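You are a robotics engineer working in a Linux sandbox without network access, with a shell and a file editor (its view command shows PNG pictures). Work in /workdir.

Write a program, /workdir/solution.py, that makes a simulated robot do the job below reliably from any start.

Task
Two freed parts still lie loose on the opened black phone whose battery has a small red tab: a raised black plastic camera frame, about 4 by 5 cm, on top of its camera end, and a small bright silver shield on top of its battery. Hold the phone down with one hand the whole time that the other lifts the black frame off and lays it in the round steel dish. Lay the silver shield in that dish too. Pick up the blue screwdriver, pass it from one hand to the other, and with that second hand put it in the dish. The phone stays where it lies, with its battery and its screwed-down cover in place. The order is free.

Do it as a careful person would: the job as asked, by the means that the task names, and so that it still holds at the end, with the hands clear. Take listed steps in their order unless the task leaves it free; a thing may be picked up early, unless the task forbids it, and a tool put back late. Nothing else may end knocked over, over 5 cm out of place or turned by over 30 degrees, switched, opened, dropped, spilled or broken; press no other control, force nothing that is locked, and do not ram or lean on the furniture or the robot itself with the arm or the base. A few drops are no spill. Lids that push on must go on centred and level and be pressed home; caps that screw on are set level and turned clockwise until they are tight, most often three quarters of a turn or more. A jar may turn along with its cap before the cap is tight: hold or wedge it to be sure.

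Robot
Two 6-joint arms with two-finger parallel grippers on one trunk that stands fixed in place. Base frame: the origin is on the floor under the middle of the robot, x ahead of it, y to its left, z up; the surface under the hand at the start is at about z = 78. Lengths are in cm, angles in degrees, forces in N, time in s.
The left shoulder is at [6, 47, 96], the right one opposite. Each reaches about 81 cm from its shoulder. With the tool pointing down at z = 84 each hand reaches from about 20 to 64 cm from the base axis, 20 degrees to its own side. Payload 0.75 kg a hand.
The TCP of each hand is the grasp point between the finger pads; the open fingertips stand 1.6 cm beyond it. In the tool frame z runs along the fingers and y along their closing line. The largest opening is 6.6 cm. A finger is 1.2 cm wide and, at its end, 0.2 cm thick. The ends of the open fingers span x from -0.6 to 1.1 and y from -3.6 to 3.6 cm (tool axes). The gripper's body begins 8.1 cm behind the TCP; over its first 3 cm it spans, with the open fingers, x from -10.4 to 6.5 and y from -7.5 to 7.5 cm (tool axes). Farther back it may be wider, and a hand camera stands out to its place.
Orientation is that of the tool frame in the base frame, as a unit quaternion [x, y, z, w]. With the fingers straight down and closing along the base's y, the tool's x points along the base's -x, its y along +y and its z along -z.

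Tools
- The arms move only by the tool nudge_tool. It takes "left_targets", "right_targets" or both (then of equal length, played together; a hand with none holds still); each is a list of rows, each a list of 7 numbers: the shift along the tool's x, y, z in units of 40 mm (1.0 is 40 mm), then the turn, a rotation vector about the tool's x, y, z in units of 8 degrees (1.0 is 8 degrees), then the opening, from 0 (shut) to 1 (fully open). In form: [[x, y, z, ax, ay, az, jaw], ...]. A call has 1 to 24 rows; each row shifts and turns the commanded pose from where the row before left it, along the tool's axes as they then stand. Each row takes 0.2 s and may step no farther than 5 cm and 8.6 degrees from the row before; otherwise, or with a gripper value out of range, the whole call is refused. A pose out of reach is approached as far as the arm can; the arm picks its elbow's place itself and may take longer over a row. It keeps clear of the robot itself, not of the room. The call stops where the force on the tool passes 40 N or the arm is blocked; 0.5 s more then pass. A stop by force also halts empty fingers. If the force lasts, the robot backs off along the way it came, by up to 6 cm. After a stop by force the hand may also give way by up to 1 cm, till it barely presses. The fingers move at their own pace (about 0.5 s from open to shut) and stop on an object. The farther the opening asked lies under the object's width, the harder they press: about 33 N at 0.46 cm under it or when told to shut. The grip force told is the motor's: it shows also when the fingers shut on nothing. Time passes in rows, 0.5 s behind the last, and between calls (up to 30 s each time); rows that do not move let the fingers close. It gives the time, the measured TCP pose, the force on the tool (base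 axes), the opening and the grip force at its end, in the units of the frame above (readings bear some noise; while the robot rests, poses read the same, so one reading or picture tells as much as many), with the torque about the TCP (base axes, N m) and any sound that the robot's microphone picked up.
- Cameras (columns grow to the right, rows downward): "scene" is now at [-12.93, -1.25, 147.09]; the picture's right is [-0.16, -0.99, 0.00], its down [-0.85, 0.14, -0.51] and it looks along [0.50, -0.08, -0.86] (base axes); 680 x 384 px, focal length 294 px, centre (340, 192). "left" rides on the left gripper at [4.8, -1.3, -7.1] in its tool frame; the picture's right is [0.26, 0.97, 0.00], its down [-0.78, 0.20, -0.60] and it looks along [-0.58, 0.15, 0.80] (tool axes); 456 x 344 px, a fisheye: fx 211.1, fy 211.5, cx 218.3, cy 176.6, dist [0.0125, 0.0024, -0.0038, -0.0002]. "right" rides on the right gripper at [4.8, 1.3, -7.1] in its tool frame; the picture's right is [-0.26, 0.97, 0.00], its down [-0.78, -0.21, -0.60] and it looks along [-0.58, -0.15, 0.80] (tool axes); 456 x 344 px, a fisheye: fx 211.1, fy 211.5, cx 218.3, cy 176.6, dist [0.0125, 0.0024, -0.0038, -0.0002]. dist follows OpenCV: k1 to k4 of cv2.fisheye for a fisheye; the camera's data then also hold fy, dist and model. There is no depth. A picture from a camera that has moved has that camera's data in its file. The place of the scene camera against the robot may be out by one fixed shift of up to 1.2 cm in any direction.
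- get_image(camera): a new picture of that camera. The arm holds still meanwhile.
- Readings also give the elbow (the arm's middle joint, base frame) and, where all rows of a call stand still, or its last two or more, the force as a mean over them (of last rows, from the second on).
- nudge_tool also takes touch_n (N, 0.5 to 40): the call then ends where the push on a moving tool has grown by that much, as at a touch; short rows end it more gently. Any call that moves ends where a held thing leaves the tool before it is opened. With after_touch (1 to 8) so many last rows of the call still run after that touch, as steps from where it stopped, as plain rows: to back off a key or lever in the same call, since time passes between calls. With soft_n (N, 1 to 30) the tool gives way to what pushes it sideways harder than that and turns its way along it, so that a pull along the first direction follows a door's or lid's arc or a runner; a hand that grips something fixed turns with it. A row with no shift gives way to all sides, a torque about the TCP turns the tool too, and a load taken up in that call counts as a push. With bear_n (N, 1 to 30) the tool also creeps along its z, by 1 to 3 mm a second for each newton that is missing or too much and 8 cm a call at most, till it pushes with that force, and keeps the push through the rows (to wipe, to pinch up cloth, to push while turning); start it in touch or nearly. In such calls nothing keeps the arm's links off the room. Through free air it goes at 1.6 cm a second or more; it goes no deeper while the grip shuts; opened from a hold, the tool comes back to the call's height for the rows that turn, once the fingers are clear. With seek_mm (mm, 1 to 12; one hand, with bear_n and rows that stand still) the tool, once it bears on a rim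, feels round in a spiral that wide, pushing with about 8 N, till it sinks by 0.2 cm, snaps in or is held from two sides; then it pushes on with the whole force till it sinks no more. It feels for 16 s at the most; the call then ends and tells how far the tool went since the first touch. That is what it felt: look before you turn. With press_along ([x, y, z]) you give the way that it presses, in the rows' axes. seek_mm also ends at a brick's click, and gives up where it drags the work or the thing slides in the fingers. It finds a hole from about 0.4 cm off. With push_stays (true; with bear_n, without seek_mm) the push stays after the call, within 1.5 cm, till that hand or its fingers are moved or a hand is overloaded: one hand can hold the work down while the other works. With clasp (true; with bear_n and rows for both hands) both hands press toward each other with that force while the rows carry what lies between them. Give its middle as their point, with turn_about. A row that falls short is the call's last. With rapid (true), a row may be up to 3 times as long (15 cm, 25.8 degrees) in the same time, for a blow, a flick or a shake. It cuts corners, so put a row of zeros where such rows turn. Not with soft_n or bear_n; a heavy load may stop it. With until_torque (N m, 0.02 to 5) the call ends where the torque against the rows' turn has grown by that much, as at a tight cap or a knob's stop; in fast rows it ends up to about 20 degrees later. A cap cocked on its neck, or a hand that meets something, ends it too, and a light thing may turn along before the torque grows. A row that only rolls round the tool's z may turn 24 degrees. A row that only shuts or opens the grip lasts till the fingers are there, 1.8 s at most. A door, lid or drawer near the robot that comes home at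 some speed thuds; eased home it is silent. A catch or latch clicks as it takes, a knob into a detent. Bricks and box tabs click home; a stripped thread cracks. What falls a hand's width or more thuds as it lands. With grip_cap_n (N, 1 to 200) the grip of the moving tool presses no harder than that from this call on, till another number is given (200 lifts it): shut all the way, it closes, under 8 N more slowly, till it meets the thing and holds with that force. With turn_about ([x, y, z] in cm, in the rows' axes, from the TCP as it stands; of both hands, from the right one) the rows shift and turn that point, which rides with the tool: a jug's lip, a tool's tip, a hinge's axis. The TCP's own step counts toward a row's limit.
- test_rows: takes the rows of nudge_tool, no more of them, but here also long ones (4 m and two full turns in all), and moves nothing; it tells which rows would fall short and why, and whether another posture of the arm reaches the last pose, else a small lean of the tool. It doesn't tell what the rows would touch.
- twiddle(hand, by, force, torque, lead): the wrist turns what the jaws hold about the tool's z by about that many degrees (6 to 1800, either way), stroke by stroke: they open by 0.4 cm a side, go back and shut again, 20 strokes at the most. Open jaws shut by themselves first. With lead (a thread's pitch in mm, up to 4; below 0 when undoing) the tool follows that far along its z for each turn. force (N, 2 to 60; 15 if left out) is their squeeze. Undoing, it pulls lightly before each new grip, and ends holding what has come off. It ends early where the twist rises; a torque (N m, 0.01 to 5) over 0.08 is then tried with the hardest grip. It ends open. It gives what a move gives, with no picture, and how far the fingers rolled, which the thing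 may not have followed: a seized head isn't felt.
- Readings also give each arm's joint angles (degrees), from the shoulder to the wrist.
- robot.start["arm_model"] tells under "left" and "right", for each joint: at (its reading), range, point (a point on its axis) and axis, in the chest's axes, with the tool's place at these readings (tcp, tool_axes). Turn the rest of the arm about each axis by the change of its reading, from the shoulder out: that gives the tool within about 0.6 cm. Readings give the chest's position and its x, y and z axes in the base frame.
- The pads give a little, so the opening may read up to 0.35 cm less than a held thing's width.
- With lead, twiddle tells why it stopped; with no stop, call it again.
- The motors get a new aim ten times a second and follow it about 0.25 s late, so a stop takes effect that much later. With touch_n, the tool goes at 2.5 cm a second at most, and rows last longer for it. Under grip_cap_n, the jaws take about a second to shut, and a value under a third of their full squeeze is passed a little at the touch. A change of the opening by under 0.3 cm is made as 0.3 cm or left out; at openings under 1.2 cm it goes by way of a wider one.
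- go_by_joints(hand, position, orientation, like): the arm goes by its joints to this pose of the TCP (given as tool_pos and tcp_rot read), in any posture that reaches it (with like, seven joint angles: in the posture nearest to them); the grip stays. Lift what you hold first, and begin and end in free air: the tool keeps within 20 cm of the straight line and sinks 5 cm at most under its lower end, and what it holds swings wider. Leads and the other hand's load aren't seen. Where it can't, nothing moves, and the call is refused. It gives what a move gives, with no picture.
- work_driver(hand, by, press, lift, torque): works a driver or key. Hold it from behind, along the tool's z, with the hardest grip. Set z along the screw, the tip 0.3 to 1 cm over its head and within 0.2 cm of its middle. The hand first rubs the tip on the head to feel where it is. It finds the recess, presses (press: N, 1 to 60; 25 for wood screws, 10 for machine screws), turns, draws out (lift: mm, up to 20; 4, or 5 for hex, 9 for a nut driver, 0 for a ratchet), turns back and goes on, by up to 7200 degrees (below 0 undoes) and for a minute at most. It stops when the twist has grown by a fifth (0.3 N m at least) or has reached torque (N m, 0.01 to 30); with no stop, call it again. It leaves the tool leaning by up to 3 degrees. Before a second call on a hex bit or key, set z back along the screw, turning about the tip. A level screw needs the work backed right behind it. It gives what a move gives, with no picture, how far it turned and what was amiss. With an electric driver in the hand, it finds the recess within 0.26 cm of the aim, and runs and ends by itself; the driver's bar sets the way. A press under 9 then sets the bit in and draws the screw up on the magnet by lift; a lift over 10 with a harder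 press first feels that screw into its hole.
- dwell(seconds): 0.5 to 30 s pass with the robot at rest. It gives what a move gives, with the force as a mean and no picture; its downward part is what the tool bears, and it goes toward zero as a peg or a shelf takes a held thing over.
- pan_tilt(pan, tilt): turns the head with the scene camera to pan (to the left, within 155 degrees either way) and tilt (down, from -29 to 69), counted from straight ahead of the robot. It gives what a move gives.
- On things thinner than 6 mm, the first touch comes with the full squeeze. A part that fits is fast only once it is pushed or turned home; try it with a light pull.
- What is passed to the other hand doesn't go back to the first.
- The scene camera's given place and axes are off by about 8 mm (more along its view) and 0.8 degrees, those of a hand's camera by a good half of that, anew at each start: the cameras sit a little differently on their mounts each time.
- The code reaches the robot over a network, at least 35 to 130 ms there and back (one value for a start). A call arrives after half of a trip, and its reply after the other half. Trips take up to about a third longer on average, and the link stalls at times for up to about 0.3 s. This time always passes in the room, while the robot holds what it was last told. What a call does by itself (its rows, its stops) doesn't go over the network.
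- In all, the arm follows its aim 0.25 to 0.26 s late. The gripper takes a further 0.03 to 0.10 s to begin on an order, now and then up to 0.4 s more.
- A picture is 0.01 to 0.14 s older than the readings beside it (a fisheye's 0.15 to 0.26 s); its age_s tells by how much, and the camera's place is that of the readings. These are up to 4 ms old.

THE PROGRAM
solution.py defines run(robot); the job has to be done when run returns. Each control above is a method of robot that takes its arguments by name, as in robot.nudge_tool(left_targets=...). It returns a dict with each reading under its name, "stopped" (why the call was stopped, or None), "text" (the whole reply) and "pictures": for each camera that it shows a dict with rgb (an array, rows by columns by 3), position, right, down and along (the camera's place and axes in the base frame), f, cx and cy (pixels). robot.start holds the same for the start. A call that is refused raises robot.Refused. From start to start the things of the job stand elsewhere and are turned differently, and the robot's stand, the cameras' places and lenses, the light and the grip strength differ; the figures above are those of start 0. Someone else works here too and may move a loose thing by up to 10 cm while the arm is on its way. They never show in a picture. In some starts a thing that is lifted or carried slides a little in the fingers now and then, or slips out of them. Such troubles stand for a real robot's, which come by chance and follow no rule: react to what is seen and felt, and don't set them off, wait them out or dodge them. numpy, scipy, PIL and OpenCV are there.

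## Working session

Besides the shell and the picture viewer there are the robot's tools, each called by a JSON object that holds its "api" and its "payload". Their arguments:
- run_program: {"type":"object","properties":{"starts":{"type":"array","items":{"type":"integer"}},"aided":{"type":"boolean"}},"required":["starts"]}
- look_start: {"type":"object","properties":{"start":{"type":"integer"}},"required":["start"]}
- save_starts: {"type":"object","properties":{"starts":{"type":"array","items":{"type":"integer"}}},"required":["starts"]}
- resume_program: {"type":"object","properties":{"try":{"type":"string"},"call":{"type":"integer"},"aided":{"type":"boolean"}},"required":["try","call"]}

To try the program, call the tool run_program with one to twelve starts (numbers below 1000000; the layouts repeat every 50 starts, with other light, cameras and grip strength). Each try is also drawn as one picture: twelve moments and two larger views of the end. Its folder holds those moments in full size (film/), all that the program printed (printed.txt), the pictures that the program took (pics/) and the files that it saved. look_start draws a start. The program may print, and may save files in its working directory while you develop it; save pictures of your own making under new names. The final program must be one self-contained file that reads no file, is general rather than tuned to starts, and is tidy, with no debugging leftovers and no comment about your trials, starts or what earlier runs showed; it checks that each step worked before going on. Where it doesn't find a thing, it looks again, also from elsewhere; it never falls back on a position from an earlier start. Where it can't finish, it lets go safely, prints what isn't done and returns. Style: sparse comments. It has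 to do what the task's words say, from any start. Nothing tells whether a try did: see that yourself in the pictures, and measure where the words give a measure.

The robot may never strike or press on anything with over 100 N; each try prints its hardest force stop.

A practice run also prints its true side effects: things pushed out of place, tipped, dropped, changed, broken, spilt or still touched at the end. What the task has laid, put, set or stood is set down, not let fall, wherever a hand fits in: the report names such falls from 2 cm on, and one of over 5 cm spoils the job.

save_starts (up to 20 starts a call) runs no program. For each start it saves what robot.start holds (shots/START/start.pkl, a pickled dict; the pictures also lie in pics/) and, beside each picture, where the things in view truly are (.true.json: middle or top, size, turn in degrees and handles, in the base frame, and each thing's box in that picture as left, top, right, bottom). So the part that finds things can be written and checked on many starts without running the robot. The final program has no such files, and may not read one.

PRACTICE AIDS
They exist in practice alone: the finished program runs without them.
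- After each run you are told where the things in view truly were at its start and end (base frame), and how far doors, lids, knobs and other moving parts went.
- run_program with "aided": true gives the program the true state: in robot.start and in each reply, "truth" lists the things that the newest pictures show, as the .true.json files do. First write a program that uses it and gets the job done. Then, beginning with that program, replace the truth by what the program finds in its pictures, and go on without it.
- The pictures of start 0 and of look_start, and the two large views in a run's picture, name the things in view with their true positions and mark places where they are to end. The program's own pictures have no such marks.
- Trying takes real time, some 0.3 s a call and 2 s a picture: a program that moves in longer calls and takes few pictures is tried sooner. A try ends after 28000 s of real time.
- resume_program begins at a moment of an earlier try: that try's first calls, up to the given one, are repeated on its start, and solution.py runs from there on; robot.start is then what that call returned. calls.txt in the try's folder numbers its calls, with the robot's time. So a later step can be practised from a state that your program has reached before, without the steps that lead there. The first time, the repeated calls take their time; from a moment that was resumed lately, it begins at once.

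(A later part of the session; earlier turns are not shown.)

```bash
cd /workdir && ls runs | tail -8 && cat runs/040_start18/log.txt | cut -c1-220 | tail -60
```

```text
039_start31
039_start35
039_start6
039_start7
039_start9
040_start12
040_start18
040_start3
 43 track silver shield [56.49  0.85 78.67] -76 up [0.21 0.01] score 0.49 ERR [ 8.58 -4.39  0.57] yaw -80 (tilt 180)
 44 move left to [56.18  6.05 85.  ] off [-0.26 -0.27 -0.01] 0.4 F [-19.76  16.29  -0.55] w 6.55 effort 0.16
 46 pic 11 left
 46 dish quality 0.85 0.93 dz -0.25 [-0.37  0.37  0.21]
 46 fix left slip [-0.09  0.2  -0.28] dish [57.42  5.29 82.3 ]
 46 track silver shield [53.19  2.78 78.78] 128 up [0.05 0.37] score 1.68 ERR [ 5.37 -2.91  0.68] yaw 123 (tilt 180)
 46 track silver shield [53.14  2.85 78.74] -54 up [-0.09 -0.37] score 1.6 ERR [ 5.32 -2.84  0.64] yaw -59 (tilt 180)
 47 move left to [36.56  4.22 85.  ] off [-0.03  0.02 -0.37] 0.4 F [-10.39  15.57  -2.53] w 6.55 effort 0.02
 49 pic 12 left
 49 phone quality 0.97
 49 fix left shift [ 0.06 -0.02  0.26] [ 0.21 -0.49 -0.14] slip [-0.03  0.18 -0.02] at [ 0.6  -0.85  6.2 ] phone [35.98  5.03]
 49 track silver shield [29.28  8.54 78.75] 47 up [0. 0.] score 0.28 ERR [-18.8    3.11   0.65] yaw 41 (tilt 180)
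 49 track silver shield [29.28  8.35 78.77] -132 up [0.19 0.36] score 0.25 ERR [-18.79   2.92   0.67] yaw 222 (tilt 180)
 49 grasp left silver shield 0.8 Grasp(x=0, yaw=0, pitch=35, width=1.8, opening=3.6, way_out=array([0., 0., 1.]))
 50 move left to [48.54  5.08 84.28] off [-0.03  0.03 -0.21] 0.4 F [ 0.58 -2.36  4.98] w 3.55 effort 0.1
 52 pic 13 left
 52 phone quality 0
 52 phone quality 0.08
 52 dish quality 0.66 0.68 dz 0.02 [-0.57  0.53  0.4 ]
 52 fix left slip [-0.03  0.18  0.  ] dish [57.06  5.11 82.3 ]
 52 track silver shield [48.09  5.52 78.05] 6 up [0. 0.] score 3.62 ERR [ 0.01  0.09 -0.05] yaw 1 (tilt 180)
 53 move left to [48.48  5.56 80.78] off [ 0.   -0.02 -0.11] 0.4 F [ 3.19 -5.69  4.83] w 3.55 effort 0.11
 55 pic 14 left
 55 phone quality 0
 55 phone quality 0.14
 55 dish quality 0.5 0.1 dz -0.81 [-0.01  0.08  0.  ]
 55 dish quality 0.59 0.1 dz -0.05 [-0.01  0.01  0.01]
 55 track silver shield [48.16  5.53 78.05] 5 up [0. 0.] score 3.54 ERR [ 0.08  0.1  -0.05] yaw 0 (tilt 180)
 56 move left to [48.55  5.56 79.58] off [-0.11 -0.03 -0.06] 0.4 F [-1.42  1.53  4.71] w 3.55 effort 0.11
 58 pic 15 left
 58 phone quality 0
 58 phone quality 0.12
 58 dish quality 0.53 0.39 dz 0.09 [-0.2   0.83  0.14]
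 58 dish quality 0.53 0.39 dz 0.09 [-0.2   0.83  0.14]
 58 track silver shield [48.09  5.52 78.05] 6 up [0. 0.] score 3.51 ERR [ 0.01  0.09 -0.05] yaw 1 (tilt 180)
 59 move left to [48.48  5.57 79.38] off [ 0.19 -0.11  0.3 ] 0.2 F [-7.65 11.87  3.63] w 2.65 effort 0.11
 60 move left to [48.48  5.57 79.38] off [ 0.06 -0.04  0.08] 0.1 F [ 2.82 -4.03  4.14] w 2.65 effort 0.11
 61 move left to [48.48  5.57 78.33] off [-0.   -0.02 -0.04] 0.2 F [ 3.4  -4.48  4.85] w 2.65 effort 0.12
 62 press left [-0.   -0.01 -0.01] F [ 3.6 -6.8  9.4]
 64 pic 16 left
 66 jaw left 0 2.46
 67 jaw left 3.0 3.04
 67 TROUBLE the left hand missed the silver shield (opening 2.46 cm)
 69 move left to [48.48  5.56 84.28] off [-0.04  0.02 -0.37] 0.5 F [-0.7   0.91 -8.68] w 3.04 effort 0.1
 70 jaw left 6.6 6.59
 71 move left to [46.66  6.93 85.  ] off [-0.01 -0.    0.02] 0.3 F [-18.35  17.41  -1.22] w 6.59 effort 0.07
 73 pic 17 left
 73 phone quality 0.86
 73 fix left shift [ 0.    0.   -5.94] [35.37 -5.82 -0.93] slip [-0.03  0.18 -5.94] at [13.99 -0.33  0.4 ] phone [33.41  2.47]
 73 dish quality 0.45 0.24 dz -0.53 [-11.21  -0.38   4.09]
 73 dish quality 0.51 0.28 dz 0.57 [ 4.01 -3.67  1.29]
 73 track silver shield [49.04  6.07 78.05] 97 up [0. 0.] score 2.08 ERR [ 3.53  3.2  -0.05] yaw 92 (tilt 180)
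 73 track silver shield [49.04  6.07 78.05] -83 up [0. 0.] score 2.08 ERR [ 3.53  3.2  -0.05] yaw -88 (tilt 180)
 74 move left to [55.51  6.38 85.  ] off [-0.05 -0.06 -0.22] 0.4 F [ 3.06 -5.45  5.42] w 6.59 effort 0.03
 76 pic 18 left
 76 dish quality 0.2 0.21 dz -0.54 [ 1.64  2.55 -1.35]
 76 dish quality 0.56 0.44 dz -2.98 [ 7.02 11.09 -5.81]
 76 track silver shield [56.72  8.4  78.25] 114 up [0. 0.] score 2.51 ERR [9.27 2.88 0.15] yaw 109 (tilt 180)
 76 track silver shield [56.72  8.4  78.25] -66 up [0. 0.] score 2.51 ERR [9.27 2.88 0.15] yaw -71 (tilt 180)
 77 move left to [ 28.  30. 100.] off [-0.25  0.07  0.34] 1.0 F [  8.61 -11.77   4.2 ] w 6.59 effort 0.06
```

```bash
cd /workdir && cat src/40_job.py
```

```text
# ---------------------------------------------------------------- the job

BENCH_MIDDLE = pose((42, 0, PHONE_TOP))
CARRY_LEVEL = RIM_LEVEL + 1.8
HOLDING_FORCE = 4
ATTEMPTS = 14


class Job:
    def __init__(self, robot):
        self.robot = robot
        self.arms = left, right = Arm(robot, 'left'), Arm(robot, 'right')
        left.partner, right.partner = right, left
        self.bench = Bench()
        self.holder = self.taker = None
        self.anchored = False

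    # ------------------------------------------------------------ getting about

    def travel(self, arm, target):
        """Back out, then up, across and down, high enough to clear everything."""
        arm.back_out()
        points, other = arm.points(), arm.partner.space()
        for level in CARRY_LEVEL + np.array([0, 2, 5, 9, 14]):
            over = [raised(end, max(0, level - apply(end, points)[:, 2].min())) for end in (arm.pose, target)]
            if self.bench.dish is None or all(self.bench.room(step, points, other) > 0.7 for step in arm.path(*over, 2)):
                return arm.move(*over, target)
        raise Trouble(f'no free way for the {arm.name} hand')

    def park(self, arm):
        rest = pose((28, 30 * arm.side, 100), hand_axes())
        if gap(arm.pose, rest)[0] > 5:
            self.travel(arm, rest)

    def make_room(self, arm):
        if arm.partner is not self.holder:
            self.park(arm.partner)

    # ------------------------------------------------------------ looking

    def overviews(self):
        for arm in self.arms:
            self.park(arm)
        for pan, tilt in ((0, 50), (-12, 56), (12, 44)):
            self.robot.pan_tilt(pan=pan, tilt=tilt)
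            view = View(self.robot.get_image(camera='scene')['pictures']['scene'])
            keep('scene', view)  # DEBUG
            yield view

    def survey(self):
        bench = self.bench
        for view in self.overviews():
            phone, _ = search_phone(view, BENCH_MIDDLE, 24, range(-180, 180, 6))
            phone, phone_quality = search_phone(view, phone, 1, range(-5, 6))
            dish, dish_quality = search_dish(view, BENCH_MIDDLE[:3, 3], 30)
            say('survey', phone[:3, 3], heading(phone[:3, 0]), phone_quality, dish, dish_quality)  # DEBUG
            if min(phone_quality, dish_quality) > 0.55:
                bench.phone, bench.dish = phone, dish
                bench.frame.guess, bench.shield.guess = apply(phone, [(*FRAME_SEAT, 0), (*SHIELD_SEAT, 0)])
                return
        raise Trouble('the phone or the dish was not found')

    def survey_driver(self):
        bench = self.bench
        for view in self.overviews():
            found, score = bench.driver.match(view, bench.phone, 30, range(0, 180, 10), 0.25, functools.partial(bench.backdrop, bench.driver))
            say('survey driver', found[:3, 3], score, verdict(bench, bench.driver, found))  # DEBUG
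            if score > 1:
                return found[:3, 3]
        return bench.free_spot()

    def look(self, arm):
        view = arm.look()
        for part in hand_parts(arm.partner.opening):
            hide(view, apply(arm.partner.pose, part), 5)
        return view

    def fix_on_phone(self, arm, view):
        """Correct the arm's pose by the phone's markings, or the phone's if that is not where it was."""
        bench = self.bench
        for reach, yaws in ((4, range(-12, 13, 4)), (12, range(-45, 46, 5))):
            camera, quality = align_phone(view, search_phone(view, bench.phone, reach, yaws)[0])
            say('phone quality', round(quality, 2))  # DEBUG
            if quality > 0.8:
                break
        else:
            return False
        hand = camera @ inv(arm.mount)
        turned = heading((arm.pose @ inv(bench.phone @ hand))[:3, 0])
        if abs(turned) > 12:
            bench.phone = bench.phone @ pose(axes=turn('z', turned))
        offset = (arm.place - apply(bench.phone, hand[:3, 3])) * FLAT
        if not self.anchored or across(offset - arm.slip) > 3.5:
            bench.phone = shifted(bench.phone, offset)
            if not self.anchored and across(offset) < 4.5:
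                bench.move_dish(bench.dish + offset)
            self.anchored = True
        old = arm.pose  # DEBUG
        arm.correct(bench.phone @ hand)
        say('fix', arm.name, 'shift', arm.place - old[:3, 3], twist(old, arm.pose), 'slip', arm.slip, 'at', hand[:3, 3], 'phone', bench.phone[:2, 3])  # DEBUG
        return True

    def fix_on_dish(self, arm, view):
        """Correct the arm's height and lean by the dish's rim, and the dish's place by the arm."""
        for reach, least in ((3, 0.55), (14, 0.7)):
            dish, match = search_dish(view, self.bench.dish, reach)
            camera, quality = align_dish(view, dish)
            hand = camera @ inv(arm.mount)
            say('dish quality', round(match, 2), round(quality, 2), 'dz', round(hand[2, 3] - arm.place[2], 2), twist(arm.pose, hand))  # DEBUG
            if min(match, quality) > least and abs(hand[2, 3] - arm.place[2]) < 2 and gap(hand, arm.pose)[1] < 8:
                break
        else:
            return False
        offset = (arm.place - hand[:3, 3]) * FLAT
        self.bench.move_dish(dish + offset)
        arm.correct(shifted(hand, offset))
        say('fix', arm.name, 'slip', arm.slip, 'dish', self.bench.dish)  # DEBUG
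        return True

    def observe(self, arm, landmark=None):
        """A picture, with the arm's pose corrected by whatever is near, or None if it lacks a given landmark."""
        view = self.look(arm)
        if arm.load:
            hide(view, apply(arm.pose @ arm.held, arm.load.body), 5)
        if landmark:
            if not landmark(arm, view):
                return None
        else:
            if across(arm.place - self.bench.phone[:3, 3]) < 16 and not self.bench.in_dish(arm.place):
                self.fix_on_phone(arm, view)
                view.camera = arm.pose @ arm.mount
            if across(arm.place - self.bench.dish) < 11:
                self.fix_on_dish(arm, view)
        view.camera = arm.pose @ arm.mount
        return view

    def hover(self, arm, landmark, target):
        """Go to target(), which depends on a landmark, until a look from there confirms it."""
        for _ in range(4):
            self.travel(arm, target())
            if not self.observe(arm, landmark):
                self.travel(arm, shifted(arm.pose, (-5, 0, 8)))
                self.observe(arm, landmark)
            elif across(target()[:3, 3] - arm.place) < 2.5:
                return
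        raise Trouble(f'the {arm.name} hand lost sight of the phone or the dish')

    def visit(self, arm, spot):
        hand = self.bench.viewpoint(arm, spot)
        if hand is not None:
            self.travel(arm, hand)
            return self.observe(arm)

    def find(self, arm, thing):
        """Look where it should be, then round about until it is seen beyond doubt."""
        bench, guess = self.bench, thing.guess
        spots = [guess, bench.dish, bench.phone[:3, 3], *(guess + turn('z', np.arange(0, 360, 90)) @ (9, 0, 0))]
        arm.set_jaw(MAX_OPENING)
        thing.pose, sightings = None, []
        for spot in sorted(spots, key=lambda spot: across(spot - guess)):
            view = self.visit(arm, spot)
            if view:
                sightings.append(bench.search(view, thing, spot, 7.5))
                if sightings[-1].score > thing.sure_score:
                    break
        if not thing.spotted(best_of(sightings)):
            if thing is bench.driver:
                thing.guess = None
            raise Trouble(f'the {thing.name} was not found')

    # ------------------------------------------------------------ holding the phone

    def hold_phone(self, arm):
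        bench = self.bench
        _, hand = bench.holding(arm)
        if hand is None:
            raise Trouble('there is no room to hold the phone')
        hold = inv(bench.phone) @ hand
        say('hold', arm.name, hold[:3, 3], angles(hand), arm.joints(hand))  # DEBUG
        arm.set_jaw(MAX_OPENING)
        self.hover(arm, self.fix_on_phone, lambda: raised(bench.phone @ hold, 6))
        arm.exit = arm.pose
        arm.move(raised(bench.phone @ hold, 2.5))
        if not self.observe(arm, self.fix_on_phone) or across(arm.place - apply(bench.phone, hold[:3, 3])) > 2:
            raise Trouble('the phone has moved')
        arm.set_jaw(0, 15)
        arm.settle(raised(bench.phone @ hold, 1.2))
        arm.exit = raised(arm.pose, 2)
        arm.touch_down(bench.phone @ hold)
        arm.keep_pressing(HOLDING_FORCE)
        if gap(arm.pose, bench.phone @ hold)[0] > 0.9:
            raise Trouble('the fingertips are not on the phone')
        self.holder = arm

    def release_phone(self):
        arm, self.holder = self.holder, None
        if arm:
            self.park(arm)

    # ------------------------------------------------------------ picking up

    def pickers(self, thing):
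        """The arms that may pick a thing up, the handier first."""
        def stretch(arm):
            layer = arm.partner if thing is self.bench.driver else arm
            return (0.75 * max(0, across(thing.guess - arm.shoulder) - 50) ** 2
                    + max(0, across(self.bench.dish - layer.shoulder) - 62) ** 2)

        if thing is self.bench.driver and self.taker:
            return [self.taker]
        return sorted(self.arms, key=lambda arm: np.inf if arm is self.holder else stretch(arm))

    def choose_grasp(self, arm, thing):
        bench = self.bench
        if thing is bench.driver and not self.taker:
            takings = bench.taking(arm.partner)
            cost, grasp = bench.picking(arm, thing, thing.giving_grips, lambda held, _: bench.meeting(arm, held, takings, 2)[0])
        else:
            cost, grasp = bench.picking(arm, thing, thing.grips, lambda held, width: bench.laying(arm, thing, held, width + 0.7)[0])
        say('grasp', arm.name, thing.name, round(cost, 1), grasp)  # DEBUG
        return grasp

    def fetch(self, thing):
        """Find a thing and pick it up. Gives the arm that holds it, or None if it has fallen into the dish."""
        bench = self.bench
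        if thing.guess is None:
            thing.guess = self.survey_driver()
        for arm in self.pickers(thing):
            if arm is self.holder:
                self.release_phone()
            self.make_room(arm)
            self.find(arm, thing)
            if bench.in_dish(thing.guess) and (self.taker or thing is not bench.driver):
                return None
            if thing is bench.frame and not self.holder:
                self.visit(arm, bench.dish)
                self.hold_phone(arm.partner)
            grasp = self.choose_grasp(arm, thing)
            if grasp:
                self.pick(arm, thing, grasp)
                return arm
            if thing is bench.driver and not self.taker:
                self.bring_within_reach(arm, thing)
        raise Trouble(f'neither hand can take the {thing.name} where it lies')

    def bring_within_reach(self, arm, thing):
        """Move a thing to where the other hand can take it, unless it already can."""
        self.park(arm)
        _, grasp = self.bench.picking(arm, thing, thing.grips, lambda held, width: 0)
        if grasp and not self.choose_grasp(arm.partner, thing):
            self.pick(arm, thing, grasp)
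            self.set_down(arm)

    def pick(self, arm, thing, grasp):
        bench = self.bench

        def short_of(distance):
            return shifted(bench.pinch(thing, grasp)[0], grasp.way_out * distance)

        def look_again(reach):
            if not thing.spotted(bench.track(self.observe(arm), thing, thing.pose, reach)):
                raise Trouble(f'the {thing.name} is no longer where it was')

        thing.tried[grasp.x, grasp.yaw % 180] += 1
        arm.jaw = grasp.opening
        self.travel(arm, short_of(6))
        look_again(2.5)
        arm.exit = short_of(6)
        arm.move(short_of(2.5), step=1.5)
        look_again(1.2)
        arm.settle(short_of(1.3))
        look_again(0.8)
        arm.jaw = min(grasp.opening, grasp.width + thing.play)
        arm.settle(short_of(1.1), 0.2)
        arm.touch_down(short_of(0))
        self.look(arm)  # DEBUG
        held = inv(arm.pose) @ thing.pose
        arm.grasp(thing, pose(held[:3, 3] * [1, 0, 1], held[:3, :3]), grasp.width)
        arm.exit = shifted(arm.pose, grasp.way_out * 6)
        arm.back_out()

    # ------------------------------------------------------------ handing over

    def sight_driver(self, arm, guess, leeway):
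        found, quality = self.bench.driver.align(arm.look(), guess, leeway * np.array([1, 1, 1, 5, 5]))
        say('driver from', arm.name, 'moved', (inv(guess) @ found)[:3, 3], twist(guess, found), 'quality', round(quality, 2), 'in hand', (inv(arm.pose) @ found)[:3, 3], verdict(self.bench, self.bench.driver, found))  # DEBUG
        if quality < 0.55:
            raise Unseen(f'the {arm.name} hand does not see the screwdriver')
        return found

    def hand_over(self, giver):
        bench, taker = self.bench, giver.partner
        _, driver, grip = bench.meeting(giver, giver.held, bench.taking(taker), 1.3)
        if grip is None:
            self.set_down(giver)
            raise Trouble('the hands cannot meet')
        say('meeting', driver[:3, 3], angles(driver @ inv(giver.held)), angles(driver @ grip), grip[:3, 3], grip[:3, 2])  # DEBUG
        self.travel(giver, driver @ inv(giver.held))
        driver = giver.pose @ giver.held
        taker.set_jaw(4)
        self.travel(taker, backed(driver @ grip, 7))
        taker.exit = taker.pose
        for distance, leeway in ((4, 1.5), (2, 0.6), (0, 0.3)):
            driver = self.sight_driver(taker, driver, leeway)
            taker.settle(backed(driver @ grip, distance))
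        driver = self.sight_driver(taker, driver, 0.3)
        taker.settle(driver @ grip, 0.2)
        taker.grasp(bench.driver, inv(taker.pose) @ driver, 1.0)
        giver.load, giver.exit, taker.exit = None, backed(giver.pose, 5), None
        self.taker = taker
        giver.set_jaw(3)
        self.park(giver)
        return taker

    # ------------------------------------------------------------ laying down

    def lay(self, arm):
        bench, thing, opening = self.bench, arm.load, arm.width + 0.7

        def plan():
            cost, hand = bench.laying(arm, thing, arm.held, opening)
            if hand is None:
                raise Trouble(f'the {arm.name} hand cannot reach into the dish')
            say('lay', round(cost, 1), angles(hand), (hand @ arm.held)[:3, 3] - bench.dish * FLAT, arm.joints(hand))  # DEBUG
            return hand

        over_dish = shifted(raised(plan(), 5.5), -bench.dish)
        self.hover(arm, self.fix_on_dish, lambda: shifted(over_dish, bench.dish))
        if thing is bench.driver:
            with contextlib.suppress(Unseen):
                arm.held = inv(arm.pose) @ self.sight_driver(arm, arm.pose @ arm.held, 0.5)
        hand, dish = plan(), bench.dish
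        arm.exit = raised(hand, 6)
        arm.move(raised(hand, 5.5), raised(hand, 2.5), step=1.2)
        if self.observe(arm, self.fix_on_dish) and across(bench.dish - dish) > 1.5:
            raise Trouble('the dish has moved')
        hand = shifted(hand, bench.dish - dish)
        arm.settle(raised(hand, 1.3))
        arm.move(raised(hand, -0.1), step=0.3, free=False)
        self.look(arm)  # DEBUG
        released = arm.pose @ arm.held
        arm.let_go()
        arm.set_jaw(opening)
        arm.exit = raised(arm.pose, 6)
        arm.back_out()
        if not thing.spotted(bench.track(self.observe(arm), thing, released, 2)):
            self.find(arm, thing)
        if not bench.in_dish(thing.guess):
            raise Trouble(f'the {thing.name} is not in the dish')

    def set_down(self, arm):
        """Leave a load on the bare bench."""
        hand = self.bench.leaving(arm)
        self.make_room(arm)
        self.travel(arm, raised(hand, 2))
        arm.move(hand, step=0.3, free=False)
        arm.let_go()
        arm.set_jaw(arm.width + 1.5)

    # ------------------------------------------------------------ the whole

    def deliver(self, thing):
        """One go at getting a thing into the dish from wherever it is now."""
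        if self.bench.phone is None:
            self.survey()
        arm = next((arm for arm in self.arms if arm.load is thing), None) or self.fetch(thing)
        if arm and thing is self.bench.driver and not self.taker:
            self.lay(self.hand_over(arm))
        elif arm:
            self.lay(arm)
        thing.laid = True

    def recover(self):
        """Get clear after a setback, and give up a grip that keeps leading to one."""
        self.arms[0].note(self.robot.dwell(seconds=1))
        for arm in self.arms:
            if arm is self.holder:
                arm.keep_pressing(HOLDING_FORCE)
            else:
                arm.back_out()
        for arm in self.arms:
            arm.setbacks += 1
            if arm.load and arm.setbacks > 3:
                self.set_down(arm)

    def tidy_up(self):
        for arm in self.arms:
            if arm.load:
                self.set_down(arm)
        self.release_phone()
        for arm in self.arms:
            self.park(arm)

    def persist(self, step, attempts):
        for attempt in range(attempts):
            try:
                if attempt:
                    self.recover()
                return step()
            except Trouble as trouble:
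                say('TROUBLE', trouble)  # DEBUG
                print(f'Trouble: {trouble}.')

    def run(self):
        for thing in self.bench.things:
            self.persist(functools.partial(self.deliver, thing), ATTEMPTS)
            self.persist(self.tidy_up, 3)
        left_over = [thing.name for thing in self.bench.things if not thing.laid]
        print('Not in the dish: ' + ', '.join(left_over) if left_over else 'All three things lie in the dish.')


def run(robot):
    Job(robot).run()
```

```bash
cd /workdir && cat src/35_bench.py
```

```text
# ---------------------------------------------------------------- the bench

BASE_PLATE = (18.2, 83.5)
Grasp = collections.namedtuple('Grasp', 'x yaw pitch width opening way_out')
Sighting = collections.namedtuple('Sighting', 'score pose')


def best_of(sightings):
    return max(sightings, key=lambda sighting: sighting.score, default=Sighting(0, None))


class Bench:
    """Where things lie, and the poses that follow from it for the hands."""

    def __init__(self):
        self.phone = self.dish = None
        self.frame, self.shield, self.driver = self.things = Frame(), Shield(), Driver()

    def in_dish(self, place):
        return across(place - self.dish) < FLOOR_RADIUS

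    def move_dish(self, dish):
        for thing in self.things:
            if thing.pose is not None and self.in_dish(thing.pose[:3, 3]):
                thing.lies(shifted(thing.pose, dish - self.dish))
        self.dish = dish

    def level(self, points, ignored):
        """Height of whatever lies under a cluster of points."""
        if self.in_dish(points.reshape(-1, 3).mean(0)):
            height = dish_inside(across(points - self.dish) - 0.1)
        else:
            height = np.where(outside(apply(inv(self.phone), points), *PHONE_SHAPE) < 0, PHONE_TOP, TABLE)
        for thing in self.things:
            if thing is not ignored and thing.pose is not None:
                over = outside(apply(inv(thing.pose), points * FLAT + UP * thing.pose[2, 3]), *thing.shape) < 0
                height = np.maximum(height, over * (thing.pose[2, 3] + thing.thickness / 2))
        return height

    def resting(self, thing, guess):
        """The pose in which a thing comes to rest there, tilted if it lies across an edge."""
        flat = pose(guess[:3, 3] * FLAT, turn('z', heading(guess[:3, 0])))
        needed = np.minimum(self.level(apply(flat, thing.body), thing), TABLE + 1.2) - thing.body[:, 2]
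        z, *slopes = linprog([1, 0, 0], -np.c_[np.ones_like(needed), thing.body[:, :2]], -needed,
                             bounds=[(0, None), (-0.4, 0.4), (-0.4, 0.4)]).x
        return flat @ pose(UP * z, turn('yx', *np.degrees(np.arctan(slopes)) * [-1, 1]))

    def room(self, hand, points, other_hand=None):
        """Distance of a hand from the dish, the robot's base plate and the other hand, and of its body from the bench."""
        placed = apply(hand, points)
        room = min(dish_clearance(placed, self.dish), np.maximum(*(placed[:, ::2] - BASE_PLATE).T).min(),
                   placed[points[:, 2] < -5, 2].min() - PHONE_TOP)
        if other_hand is not None:
            room = min(room, other_hand.query(placed[::2], distance_upper_bound=5)[0].min() - 0.8)
        return room

    # ------------------------------------------------------------ recognising things

    def backdrop(self, thing, view, points):
        """The colours to expect without the thing, and where it can be told from them."""
        on_phone = apply(inv(self.phone), view.on_level(points, PHONE_TOP))
        phone = draw_phone(on_phone, norm(points[0, 1] - points[0, 0]))
        at_rim, at_floor = (across(view.on_level(points, z) - self.dish) for z in (RIM_LEVEL, FLOOR_LEVEL))
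        usable = (((at_rim > RIM_RADIUS + 0.3) & (at_floor > FLOOR_RADIUS + 0.2))
                  | ((at_rim < RIM_RADIUS - 0.3) & (at_floor < FLOOR_RADIUS + 0.5)))
        if thing is not self.driver:
            usable &= (BASE_PLATE[0] + 3 < points[..., 0]) & (points[..., 0] < self.dish[0] + RIM_RADIUS + 3)
        if thing is self.shield:
            usable &= cv2.dilate(phone * (outside(on_phone, *PHONE_SHAPE) < -0.5), np.ones((3, 3))) < 0.7
        if thing is self.shield and self.frame.pose is not None:
            on_frame = apply(inv(self.frame.pose), view.on_level(points, self.frame.pose[2, 3]))
            usable &= outside(on_frame, *self.frame.window) > 0.3
        return np.dstack([phone] * 3), usable

    def track(self, view, thing, guess, reach):
        """A sighting of a thing close to a guessed pose."""
        backdrop = functools.partial(self.backdrop, thing)
        for reach, yaws in ((reach, range(-12, 13, 4)), (0.4, range(-3, 4))):
            level = self.resting(thing, guess)[2, 3]
            guess = self.resting(thing, pose(view.on_level(guess[:3, 3], level), guess[:3, :3]))
            guess, score = thing.match(view, guess, reach, yaws, 0.07, backdrop)
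        say('track', thing.name, guess[:3, 3], round(heading(guess[:3, 0])), 'up', guess[2, :2], 'score', round(score, 2), verdict(self, thing, guess))  # DEBUG
        return Sighting(score + thing.allowance_on_steel * self.in_dish(guess[:3, 3]), self.resting(thing, guess))

    def search(self, view, thing, spot, reach):
        """The best sighting of a thing that lies any way round."""
        guess, _ = thing.match(view, pose(spot * FLAT + UP * PHONE_TOP), reach, range(0, 360, 10), 0.15,
                               functools.partial(self.backdrop, thing))
        return best_of(self.track(view, thing, guess @ pose(axes=turn('z', flip)), 0.9) for flip in (0, 180))

    # ------------------------------------------------------------ planning

    def viewpoint(self, arm, spot):
        """A pose from which the hand's camera sees a spot well, or None."""
        outward = spot - arm.shoulder
        yaw, pitch, short, height = combinations(np.arange(-90, 91, 15), np.arange(0, 46, 5), (-1, 2, 5), (7, 10))
        places = spot * FLAT - short[:, None] * unit(outward * FLAT) + (TABLE + height)[:, None] * UP
        hands = pose(places, hand_axes(heading(outward) + yaw, pitch))
        cost = arm.effort(hands) + pitch / 30 + np.abs(yaw) / 300 + np.abs(short) / 6 + height / 5
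        other = arm.partner.space()
        return next((hands[i] for i in best_first(cost) if self.room(hands[i], hand_points(MAX_OPENING), other) > 1.5), None)

    def pinch(self, thing, grasp):
        """The hand's pose for a grasp, and how far the fingertips then reach down the thing's sides."""
        spot = apply(thing.pose, (grasp.x, 0, 0))
        facing = heading(thing.pose[:3, 0]) + grasp.yaw
        swept = box((-0.3, 0.3), np.outer((-0.5, 0.5), (grasp.width, grasp.opening + 0.6)).ravel(), [0])
        level = self.level(spot + swept @ turn('z', facing).T, thing).max()
        slant = abs(turn('z', facing)[:, 1] @ thing.pose[:3, 2]) * grasp.width / 2
        return (tips_on(spot * FLAT + UP * level, hand_axes(facing, grasp.pitch)),
                spot[2] + thing.thickness / 2 - slant - level)

    def grasps(self, arm, thing, grips):
        """The ways to pinch a thing where it lies, with their costs, the handiest first."""
        options = []
        for (x, yaw, width, cost), flip, pitch in itertools.product(grips, (0, 180), range(-30, 46, 5)):
            for play in (1.8, 1.2, 0.7):
                grasp = Grasp(x, yaw + flip, pitch, width, min(width + play, MAX_OPENING), UP)
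                hand, bite = self.pinch(thing, grasp)
                shallow = np.clip(1 - bite / thing.thickness, 0, 2)
                tight = 1.8 + width - grasp.opening
                options.append((cost + abs(pitch - thing.pitch) / 40 + tight + 3 * shallow + thing.tried[x, yaw] / 2, grasp, hand))
        costs, grasps, hands = zip(*options)
        costs = costs + arm.effort(np.array(hands))
        other = arm.partner.space()
        given = set()
        for i in best_first(costs):
            grasp, hand = grasps[i], hands[i]
            lifted = apply(inv(hand) @ thing.pose, thing.body)
            for way_out in (UP, unit(UP + 0.7 * unit((hand[:3, 3] - self.dish) * FLAT))):
                way = [shifted(hand, way_out * distance) for distance in (0, 2, 4, 6)]
                if grasp[:3] in given or np.isinf(arm.effort(way[-1])):
                    break
                room = min(self.room(step, hand_points(grasp.opening), other) for step in way)
                if room > 0.4 and all(dish_clearance(apply(step, lifted), self.dish) > 0.2 for step in way[1:]):
                    given.add(grasp[:3])
                    yield costs[i] + max(0, 1.8 - room), grasp._replace(way_out=way_out), hand

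    def holding(self, arm):
        """The cost and pose for pressing shut fingers on the phone's lower end, out of the other hand's way."""
        y, yaw, pitch, roll = combinations((-2.3, 2.3), np.arange(-90, 91, 30), np.arange(0, 46, 5), np.arange(-40, 41, 10))
        hands = self.phone @ tips_on(np.c_[0 * y - 6.3, y, 0 * y], hand_axes(yaw, pitch, roll))
        costs = arm.effort(hands) + arm.effort(raised(hands, 6)) + np.where(hands[:, 2, 2] < -0.6, 1 + hands[:, 2, 2], np.inf)
        points = hand_points(0)[::5]
        usable = [i for i in best_first(costs) if self.room(hands[i], points) > 1.3
                  and self.level(hands[i, :3, 3] + plane_grid(0.8, 0.8, 0.8), None).max() < PHONE_TOP + 0.05]
        best = (np.inf, None)
        for cost, grasp, hand in itertools.islice(self.grasps(arm.partner, self.frame, self.frame.grips), 30):
            if cost > best[0]:
                break
            taken = KDTree(np.concatenate([apply(raised(hand, z), hand_points(grasp.opening)[::2]) for z in (0, 3, 6)]))
            for i in usable:
                if cost + costs[i] < best[0]:
                    apart = min(taken.query(apply(hands[i], points), distance_upper_bound=4)[0].min(), 4)
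                    total = cost + costs[i] + (4 - apart) ** 2 / 2
                    if apart > 2 and total < best[0]:
                        best = (total, hands[i])
        return best

    def picking(self, arm, thing, grips, onward):
        """The cost and grasp that are best together with onward(held, width), the cost of what follows."""
        best = (np.inf, None)
        for cost, grasp, hand in itertools.islice(self.grasps(arm, thing, grips), 20):
            if cost > best[0]:
                break
            cost += onward(inv(hand) @ thing.pose, grasp.width)
            if cost < best[0]:
                best = (cost, grasp)
        return best

    def laying(self, arm, thing, held, opening):
        """The cost and the hand's pose for setting a held thing down in the dish."""
        spots = (plane_grid(3, 2, 0.5) * [1, 1.5, 1]).reshape(-1, 1, 3)
        options = []
        for axes in hand_axes(0, *combinations(np.arange(0, 56, 5), np.arange(-30, 31, 15))):
            load, hand = ((points - held[:3, 3]) @ axes.T for points in (apply(held, thing.body), hand_points(opening)))
            load, hand = load + spots, hand[hand[:, 2] < 5] + spots
            height = np.maximum((dish_inside(across(load) + 0.1) - load[..., 2]).max(1),
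                                (dish_outline(across(hand)) - hand[..., 2]).max(1))
            middles = spots[:, 0] + height[:, None] * UP
            options.append(pose(middles - axes @ held[:3, 3], axes)[height < min(height.min() + 1.5, RIM_LEVEL - 0.3)])
        facings = pose(self.dish * FLAT, turn('z', heading(self.dish - arm.shoulder) + np.arange(-60, 61, 10)))
        hands = (facings[:, None] @ np.concatenate(options)).reshape(-1, 4, 4)
        middles = apply(hands, held[:3, 3])
        fall = middles[:, 2] - FLOOR_LEVEL - thing.thickness / 2
        tilt = np.degrees(np.arcsin(np.minimum(across(hands[:, :3, :3] @ held[:3, 2]), 1)))
        cost = (arm.effort(hands) + arm.effort(raised(hands, 6)) / 2 + fall + 5 * np.maximum(fall - 1.5, 0)
                + thing.tilt_cost * tilt + across(middles - self.dish) / 20)
        if arm.load:
            cost += 0.8 * norm(hands[:, :3, :3] - arm.pose[:3, :3], axis=(1, 2))
        best = best_first(cost)[:1500]
        if not len(best):
            return np.inf, None
        lowest = np.r_[apply(held, thing.body), box((-0.5, 0.5), (-opening / 2 - 0.5, opening / 2 + 0.5), [0])]
        points = lowest @ hands[best, :3, :3].transpose(0, 2, 1) + hands[best, None, :3, 3]
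        level = self.level(points, thing)
        crowded = level > dish_inside(across(points - self.dish)) + 0.02
        cost = cost[best] + 2 * crowded.mean(1) + crowded[:, -4:].any(1)
        i = cost.argmin()
        return cost[i], raised(hands[best[i]], max(0, (level - points[..., 2])[i].max()))

    def free_spot(self):
        """Bare wood beside the phone."""
        return self.phone[:3, 3] * FLAT + (-3, -11, TABLE)

    def leaving(self, arm):
        """The hand's pose for setting its load down on the bare bench, pointing toward the other arm."""
        axes = hand_axes(*combinations(np.arange(-150, 151, 15), np.arange(-30, 56, 5)))
        height = -(axes[:, 2] @ (arm.points() - arm.held[:3, 3]).T).min(1)
        hands = pose(self.free_spot() + height[:, None] * UP - axes @ arm.held[:3, 3], axes)
        pointing = axes @ arm.held[:3, 0] @ unit(arm.partner.shoulder - self.free_spot())
        return hands[np.argmin(arm.effort(hands) + height - pointing)]

    def taking(self, taker):
        """Grips near the screwdriver's butt, in its frame, with the cost of laying it down from them."""
        grips = [pose((x, 0, 0), hand_axes(0, pitch)) @ pose(UP * 0.9) for x in (-3, -2) for pitch in (25, 35, 45, 55)]
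        return [(self.laying(taker, self.driver, inv(grip), 1.6)[0], grip) for grip in grips]

    def meeting(self, giver, held, takings, least_apart):
        """The cost, the screwdriver's pose and the taker's grip on it for the handover."""
        taker = giver.partner
        taken = KDTree(apply(inv(held), hand_points(2.5)))
        x, y, yaw, tilt, roll = combinations((0, 4), (-3, 0, 3), np.arange(-60, 61, 15), np.arange(-30, 31, 15), np.arange(-90, 91, 15))
        drivers = pose(self.free_spot() + np.c_[x, y, 0 * x + 9], turn('ZYX', yaw, tilt, roll))
        givers = drivers @ inv(held)
        giving = giver.effort(givers) + giver.effort(backed(givers, 5)) / 2 + np.abs(tilt) / 100
        best = (np.inf, None, None)
        for (laying, grip), angle in itertools.product(takings, (60, 75, 90, 105)):
            grip = pose(axes=turn('x', angle * giver.side)) @ grip
            apart = taken.query(apply(grip, hand_points(4)), distance_upper_bound=3)[0].min()
            if apart < least_apart or laying > best[0]:
                continue
            takers = drivers @ grip
            cost = (laying + max(0, 3 - apart) + giving + taker.effort(takers) + taker.effort(backed(takers, 7)) / 2
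                    + 2 * (1 + takers[:, 2, 2]))
            for i in best_first(cost)[:20]:
                if cost[i] < best[0] and min(self.room(hand, hand_points(4)) for hand in (givers[i], takers[i], backed(takers[i], 7), backed(givers[i], 5))) > 2:
                    best = (cost[i], drivers[i], grip)
        return best
```

```bash
cd /workdir && cat src/00_base.py src/10_fingers.py
```

```text
"""Clear the loose parts off the opened phone and hand the screwdriver over into the dish.

Lengths are in cm and angles in degrees. Poses are 4 x 4 matrices; the pose of a hand is
that of the middle of its fingertip edge, with the tool's axes.
"""
import collections
import contextlib
import functools
import itertools

import cv2
import numpy as np
from numpy.linalg import inv, norm
from scipy.ndimage import map_coordinates
from scipy.optimize import least_squares, linprog
from scipy.spatial import ConvexHull, KDTree
from scipy.spatial.transform import Rotation

TABLE = 78.0
UP = np.array([0.0, 0.0, 1.0])
FLAT = np.array([1.0, 1.0, 0.0])
MAX_OPENING = 6.6
TIP = np.array([0.27, 0.0, 1.6])
TIP_HALF_WIDTH = 0.48
LENS_ANGLE = 1.08
WOOD = np.array([0.63, 0.485, 0.39])


class Trouble(Exception):
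    """A step did not work out."""


class Unseen(Trouble):
    """A picture does not show what it should."""


# ---------------------------------------------------------------- geometry

def combinations(*ranges):
    """One array for each range, such that together they run through all combinations."""
    return [values.ravel() for values in np.meshgrid(*ranges)]


def turn(axes, *angles):
    angles = np.stack(np.broadcast_arrays(*angles), -1)
    matrices = Rotation.from_euler(axes, angles.reshape(-1, len(axes)), degrees=True).as_matrix()
    return matrices.reshape(*angles.shape[:-1], 3, 3)


def pose(place=(0, 0, 0), axes=np.eye(3)):
    matrix = np.zeros(np.broadcast_shapes(np.shape(place)[:-1], axes.shape[:-2]) + (4, 4))
    matrix[..., :3, :3], matrix[..., :3, 3], matrix[..., 3, 3] = axes, place, 1
    return matrix


def small_move(x):
    return pose(x[:3], Rotation.from_rotvec(x[3:], degrees=True).as_matrix())


def apply(matrix, points):
    """One pose applied to any points, or a row of poses to one point."""
    if matrix.ndim > 2:
        return matrix[:, :3, :3] @ np.asarray(points, float) + matrix[:, :3, 3]
    return np.asarray(points, float) @ matrix[:3, :3].T + matrix[:3, 3]


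def shifted(matrix, offset):
    return pose(offset) @ matrix


def raised(matrix, height):
    return shifted(matrix, UP * height)


def backed(hand, distance):
    return hand @ pose(-UP * distance)


def twist(a, b):
    """Rotation vector from the axes of pose a to those of b, in a's axes."""
    return Rotation.from_matrix(a[:3, :3].T @ b[:3, :3]).as_rotvec(degrees=True)


def gap(a, b):
    return norm(a[:3, 3] - b[:3, 3]), norm(twist(a, b))


def between(a, b, count):
    """Even steps from pose a to pose b, along the shortest way."""
    shares = np.arange(1, count + 1)[:, None] / count
    return pose(a[:3, 3] + (b[:3, 3] - a[:3, 3]) * shares,
                a[:3, :3] @ Rotation.from_rotvec(twist(a, b) * shares, degrees=True).as_matrix())


def heading(vector):
    return np.degrees(np.arctan2(vector[1], vector[0]))


def unit(vector):
    return vector / norm(vector, axis=-1, keepdims=True)


def across(vector):
    """Length as seen from above."""
    return np.hypot(vector[..., 0], vector[..., 1])


def best_first(costs):
    order = np.argsort(costs)
    return order[np.isfinite(costs[order])]


def hand_axes(yaw=0.0, pitch=0.0, roll=0.0):
    """Fingers down, the camera behind; pitch swings the fingertips ahead, roll to the left."""
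    return turn('ZXY', yaw, roll, 180 - pitch)


def tips_on(spot, axes):
    """The hand whose fingertip edge rests on a spot with its lower corner."""
    edge = axes[..., 0]
    return pose(spot + edge * TIP_HALF_WIDTH * np.clip(8 * edge[..., 2:], -1, 1), axes)


# ---------------------------------------------------------------- cameras

def contrast(rgb, first, second):
    return (rgb[..., first] - rgb[..., second]) / (rgb[..., first] + rgb[..., second] + 0.1)


def ramp(value, zero, one):
    return np.clip((value - zero) / (one - zero), 0, 1)


def balanced(rgb):
    """The picture without its camera's exposure and colour cast, judged by the wood."""
    wood = (np.abs(contrast(rgb, 0, 2) - 0.27) < 0.15) & (contrast(rgb, 0, 1) > 0.04) & (rgb[..., 0] > 0.3)
    return rgb * (WOOD / np.median(rgb[wood], axis=0)).astype(np.float32) if wood.sum() > 500 else rgb


class View:
    """A picture with the pose of its camera (x right, y down, z ahead)."""

    def __init__(self, picture, camera=None):
        self.picture = picture
        self.rgb = balanced(np.asarray(picture['rgb'], np.float32) / 255)
        self.focal = np.array([picture['f'], picture.get('fy', picture['f'])])
        self.centre = np.array([picture['cx'], picture['cy']])
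        self.fisheye = picture['dist'] if picture.get('model') == 'fisheye' else None
        if camera is None:
            axes = np.array([picture['right'], picture['down'], picture['along']]).T
            camera = pose(picture['position'], Rotation.from_matrix(axes).as_matrix())
        self.camera = camera
        rows, columns = np.indices(self.rgb.shape[:2])
        off_centre = np.hypot(columns - self.centre[0], rows - self.centre[1]) / self.focal[0]
        self.free = (off_centre < (np.inf if self.fisheye is None else LENS_ANGLE)).astype(np.float32)

    def stretch(self, angle):
        return np.polyval([*self.fisheye[::-1], 1], angle ** 2)

    def project(self, points, camera=None):
        q = apply(inv(self.camera if camera is None else camera), points)
        if self.fisheye is None:
            return q[..., :2] / np.maximum(q[..., 2:], 1e-3) * self.focal + self.centre
        radius = np.hypot(q[..., 0], q[..., 1]) + 1e-9
        angle = np.minimum(np.arctan2(radius, q[..., 2]), 1.5)
        return q[..., :2] * (angle * self.stretch(angle) / radius)[..., None] * self.focal + self.centre

    def rays(self, pixels):
        m = (np.asarray(pixels, float) - self.centre) / self.focal
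        radius = norm(m, axis=-1, keepdims=True) + 1e-9
        angle = np.arctan(radius) if self.fisheye is None else radius
        if self.fisheye is not None:
            for _ in range(5):
                angle = radius / self.stretch(angle)
        return np.concatenate([m * np.sin(angle) / radius, np.cos(angle)], -1) @ self.camera[:3, :3].T

    def on_level(self, points, z):
        """Where the lines of sight through the points reach a height."""
        eye = self.camera[:3, 3]
        return eye + (points - eye) * (z - eye[2]) / (points[..., 2:] - eye[2])

    def sample(self, points, camera=None):
        """Colours at a grid of points, and whether each is in free view."""
        u, v = np.moveaxis(self.project(points, camera).astype(np.float32), -1, 0)
        return cv2.remap(self.rgb, u, v, cv2.INTER_LINEAR), cv2.remap(self.free, u, v, cv2.INTER_LINEAR)


def plane_grid(half_x, half_y, cell):
    x, y = np.meshgrid(np.arange(-half_x, half_x + 1e-6, cell), np.arange(-half_y, half_y + 1e-6, cell))
    return np.stack([x, y, np.zeros_like(x)], -1)


def blur(image, sigma):
    return cv2.GaussianBlur(image.astype(np.float32), (0, 0), sigma)


def correlate(image, seen, template):
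    """Normalised correlation over the seen pixels only."""
    def total(a, b):
        return cv2.matchTemplate(a.astype(np.float32), b.astype(np.float32), cv2.TM_CCORR)

    ones = np.ones_like(template)
    count = total(seen, ones) + 1e-3
    mean_i, mean_t = total(image * seen, ones) / count, total(seen, template) / count
    spread_i = total(image ** 2 * seen, ones) / count - mean_i ** 2
    spread_t = total(seen, template ** 2) / count - mean_t ** 2
    score = (total(image * seen, template) / count - mean_i * mean_t) / np.sqrt(np.maximum(spread_i * spread_t, 1e-6))
    return score * np.minimum(1, count / (0.4 * template.size))


def find_edges(image, pixels, normals, reach):
    """The steepest rise in brightness along each normal, and its height."""
    steps = np.arange(-reach - 1, reach + 1.01, 0.25)
    line = pixels[:, None] + normals[:, None] * steps[:, None]
    values = map_coordinates(image, [line[..., 1], line[..., 0]], order=1, mode='nearest')
    rise = values[:, 8:] - values[:, :-8]
    best = np.clip(rise.argmax(1), 1, rise.shape[1] - 2)
    before, peak, after = (rise[np.arange(len(rise)), best + k] for k in (-1, 0, 1))
    fraction = np.clip(0.5 * (before - after) / np.minimum(before - 2 * peak + after, -1e-9), -1, 1)
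    return pixels + normals * (steps[best + 4] + 0.25 * fraction)[:, None], peak


def fit_outline(image, free, outline, leeway, reaches, least_rise):
    """Fit the parameters of outline(x) to edges. Also gives the share of seen points that agree."""
    x = np.zeros(len(leeway))
    for reach in reaches:
        edges, rise = find_edges(image, *outline(x), reach)
        seen = map_coordinates(free, edges[:, ::-1].T, order=0) > 0.5
        clear = seen & (rise > least_rise)

        def misfit(x):
            pixels, normals = outline(x)
            return np.r_[((edges - pixels) * normals).sum(1) * clear, x / leeway]

        fit = least_squares(misfit, x, loss='cauchy', f_scale=max(reach / 10, 0.4), x_scale=leeway)
        x = fit.x
    return x, np.sum(clear & (np.abs(fit.fun[:len(clear)]) < 1.0)) / max(seen.sum(), 0.35 * len(seen))


# ---------------------------------------------------------------- the hand

# One finger, shut, in the tool's frame: its outline at the tip, and two convex parts.
FINGER_EDGES = [((1.48, 1.79, -2.0), (0.75, 0.24, 1.6), 14),
                ((0.75, 0.0, 1.6), (-0.2, 0.0, 1.62), 4),
                ((-0.2, 0.0, 1.62), (-2.27, 0.57, -4.0), 14)]
FINGER_PARTS = [[(0.75, 0, 1.6), (-0.2, 0, 1.6), (0.75, 0.25, 1.6), (-0.2, 0.25, 1.6),
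                 (1.9, 0.4, -3.9), (1.9, 2.6, -3.9), (-2.8, 0.7, -5.3), (-2.8, 2.0, -5.3)],
                [(1.9, 0.4, -3.7), (1.9, 2.6, -3.7), (2.7, 0.4, -4.4), (2.7, 2.6, -4.4),
                 (2.7, 0.4, -5.5), (2.7, 2.6, -5.5), (2.0, 0.6, -7.5), (2.0, 2.6, -7.5),
                 (-2.8, 0.7, -5.3), (-2.8, 0.7, -7.5)]]
# Rail, bracket, camera and motor, as spans along the tool's x, y and z.
HAND_BOXES = [((-2.4, 2.4), (-7.5, 7.5), (-11.1, -8.1)), ((-10.6, -2.5), (-2.2, 2.2), (-14, -9.5)),
              ((3.3, 6.5), (-2.9, 2.9), (-10, -7)), ((-3, 3), (-3, 3), (-22, -11))]


def filled(corners, count):
    """Points on all lines between the corners of a convex body."""
    corners = np.asarray(corners, float)
    a, b = np.triu_indices(len(corners), 1)
    share = np.linspace(0, 1, count)[:, None, None]
    return np.unique((corners[a] * share + corners[b] * (1 - share)).reshape(-1, 3).round(2), axis=0)


def box(*spans):
    return np.array(list(itertools.product(*spans)), float)


def finger_points(points, opening, side):
    return (np.asarray(points, float) + [0, opening / 2, 0]) * [1, side, 1] - TIP


def hand_parts(opening):
    return [*(finger_points(part, opening, side) for side in (1, -1) for part in FINGER_PARTS),
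            *(box(*spans) - TIP for spans in HAND_BOXES)]


@functools.cache
def hand_points(opening):
    return np.concatenate([filled(part, 10) for part in hand_parts(opening)])


def hide(view, corners, margin=3):
    """Take a convex body out of the free part of a view."""
    points = filled(corners[ConvexHull(corners).vertices], 6)
    points = points[apply(inv(view.camera), points)[:, 2] > 0.3]
    if len(points):
        outline = cv2.convexHull(view.project(points).astype(np.int32))
        cv2.fillConvexPoly(view.free, outline, 0)
        cv2.polylines(view.free, [outline], True, 0, 2 * margin + 1)


def finger_outline(view, mount, opening):
    pixels, normals = [], []
    for side, (start, end, count) in itertools.product((1, -1), FINGER_EDGES):
        share = np.linspace(0, 1, count + 2)[1:-1, None]
        a, b = (view.project(finger_points(start + s * np.subtract(end, start), opening, side), mount)
                for s in (share, share + 0.01))
        pixels.append(a)
        normals.append(unit(b - a) @ [[0, side], [-side, 0]])
    return np.concatenate(pixels), np.concatenate(normals)


def fit_mount(view, mount, opening):
    """The camera's true pose on the hand, from the outline of the open fingers, and the fit's quality."""
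    red = blur(view.rgb[..., 0], 0.7)
    fits = []
    for start in itertools.product((0, -0.6, 0.6), repeat=2):
        guess = shifted(mount, (*start, 0))

        def moved(x):
            return pose(guess[:3, 3] + x[:3], small_move(x)[:3, :3] @ guess[:3, :3])

        x, quality = fit_outline(red, view.free, lambda x: finger_outline(view, moved(x), opening),
                                 np.array([1, 1, 1, 0.4, 0.4, 0.4]), (22, 10, 4), 0.06)
        fits.append((quality * (gap(moved(x), mount)[0] < 1.8), moved(x)))
        if fits[-1][0] > 0.9:
            break
    return max(fits, key=lambda fit: fit[0])[::-1]
```

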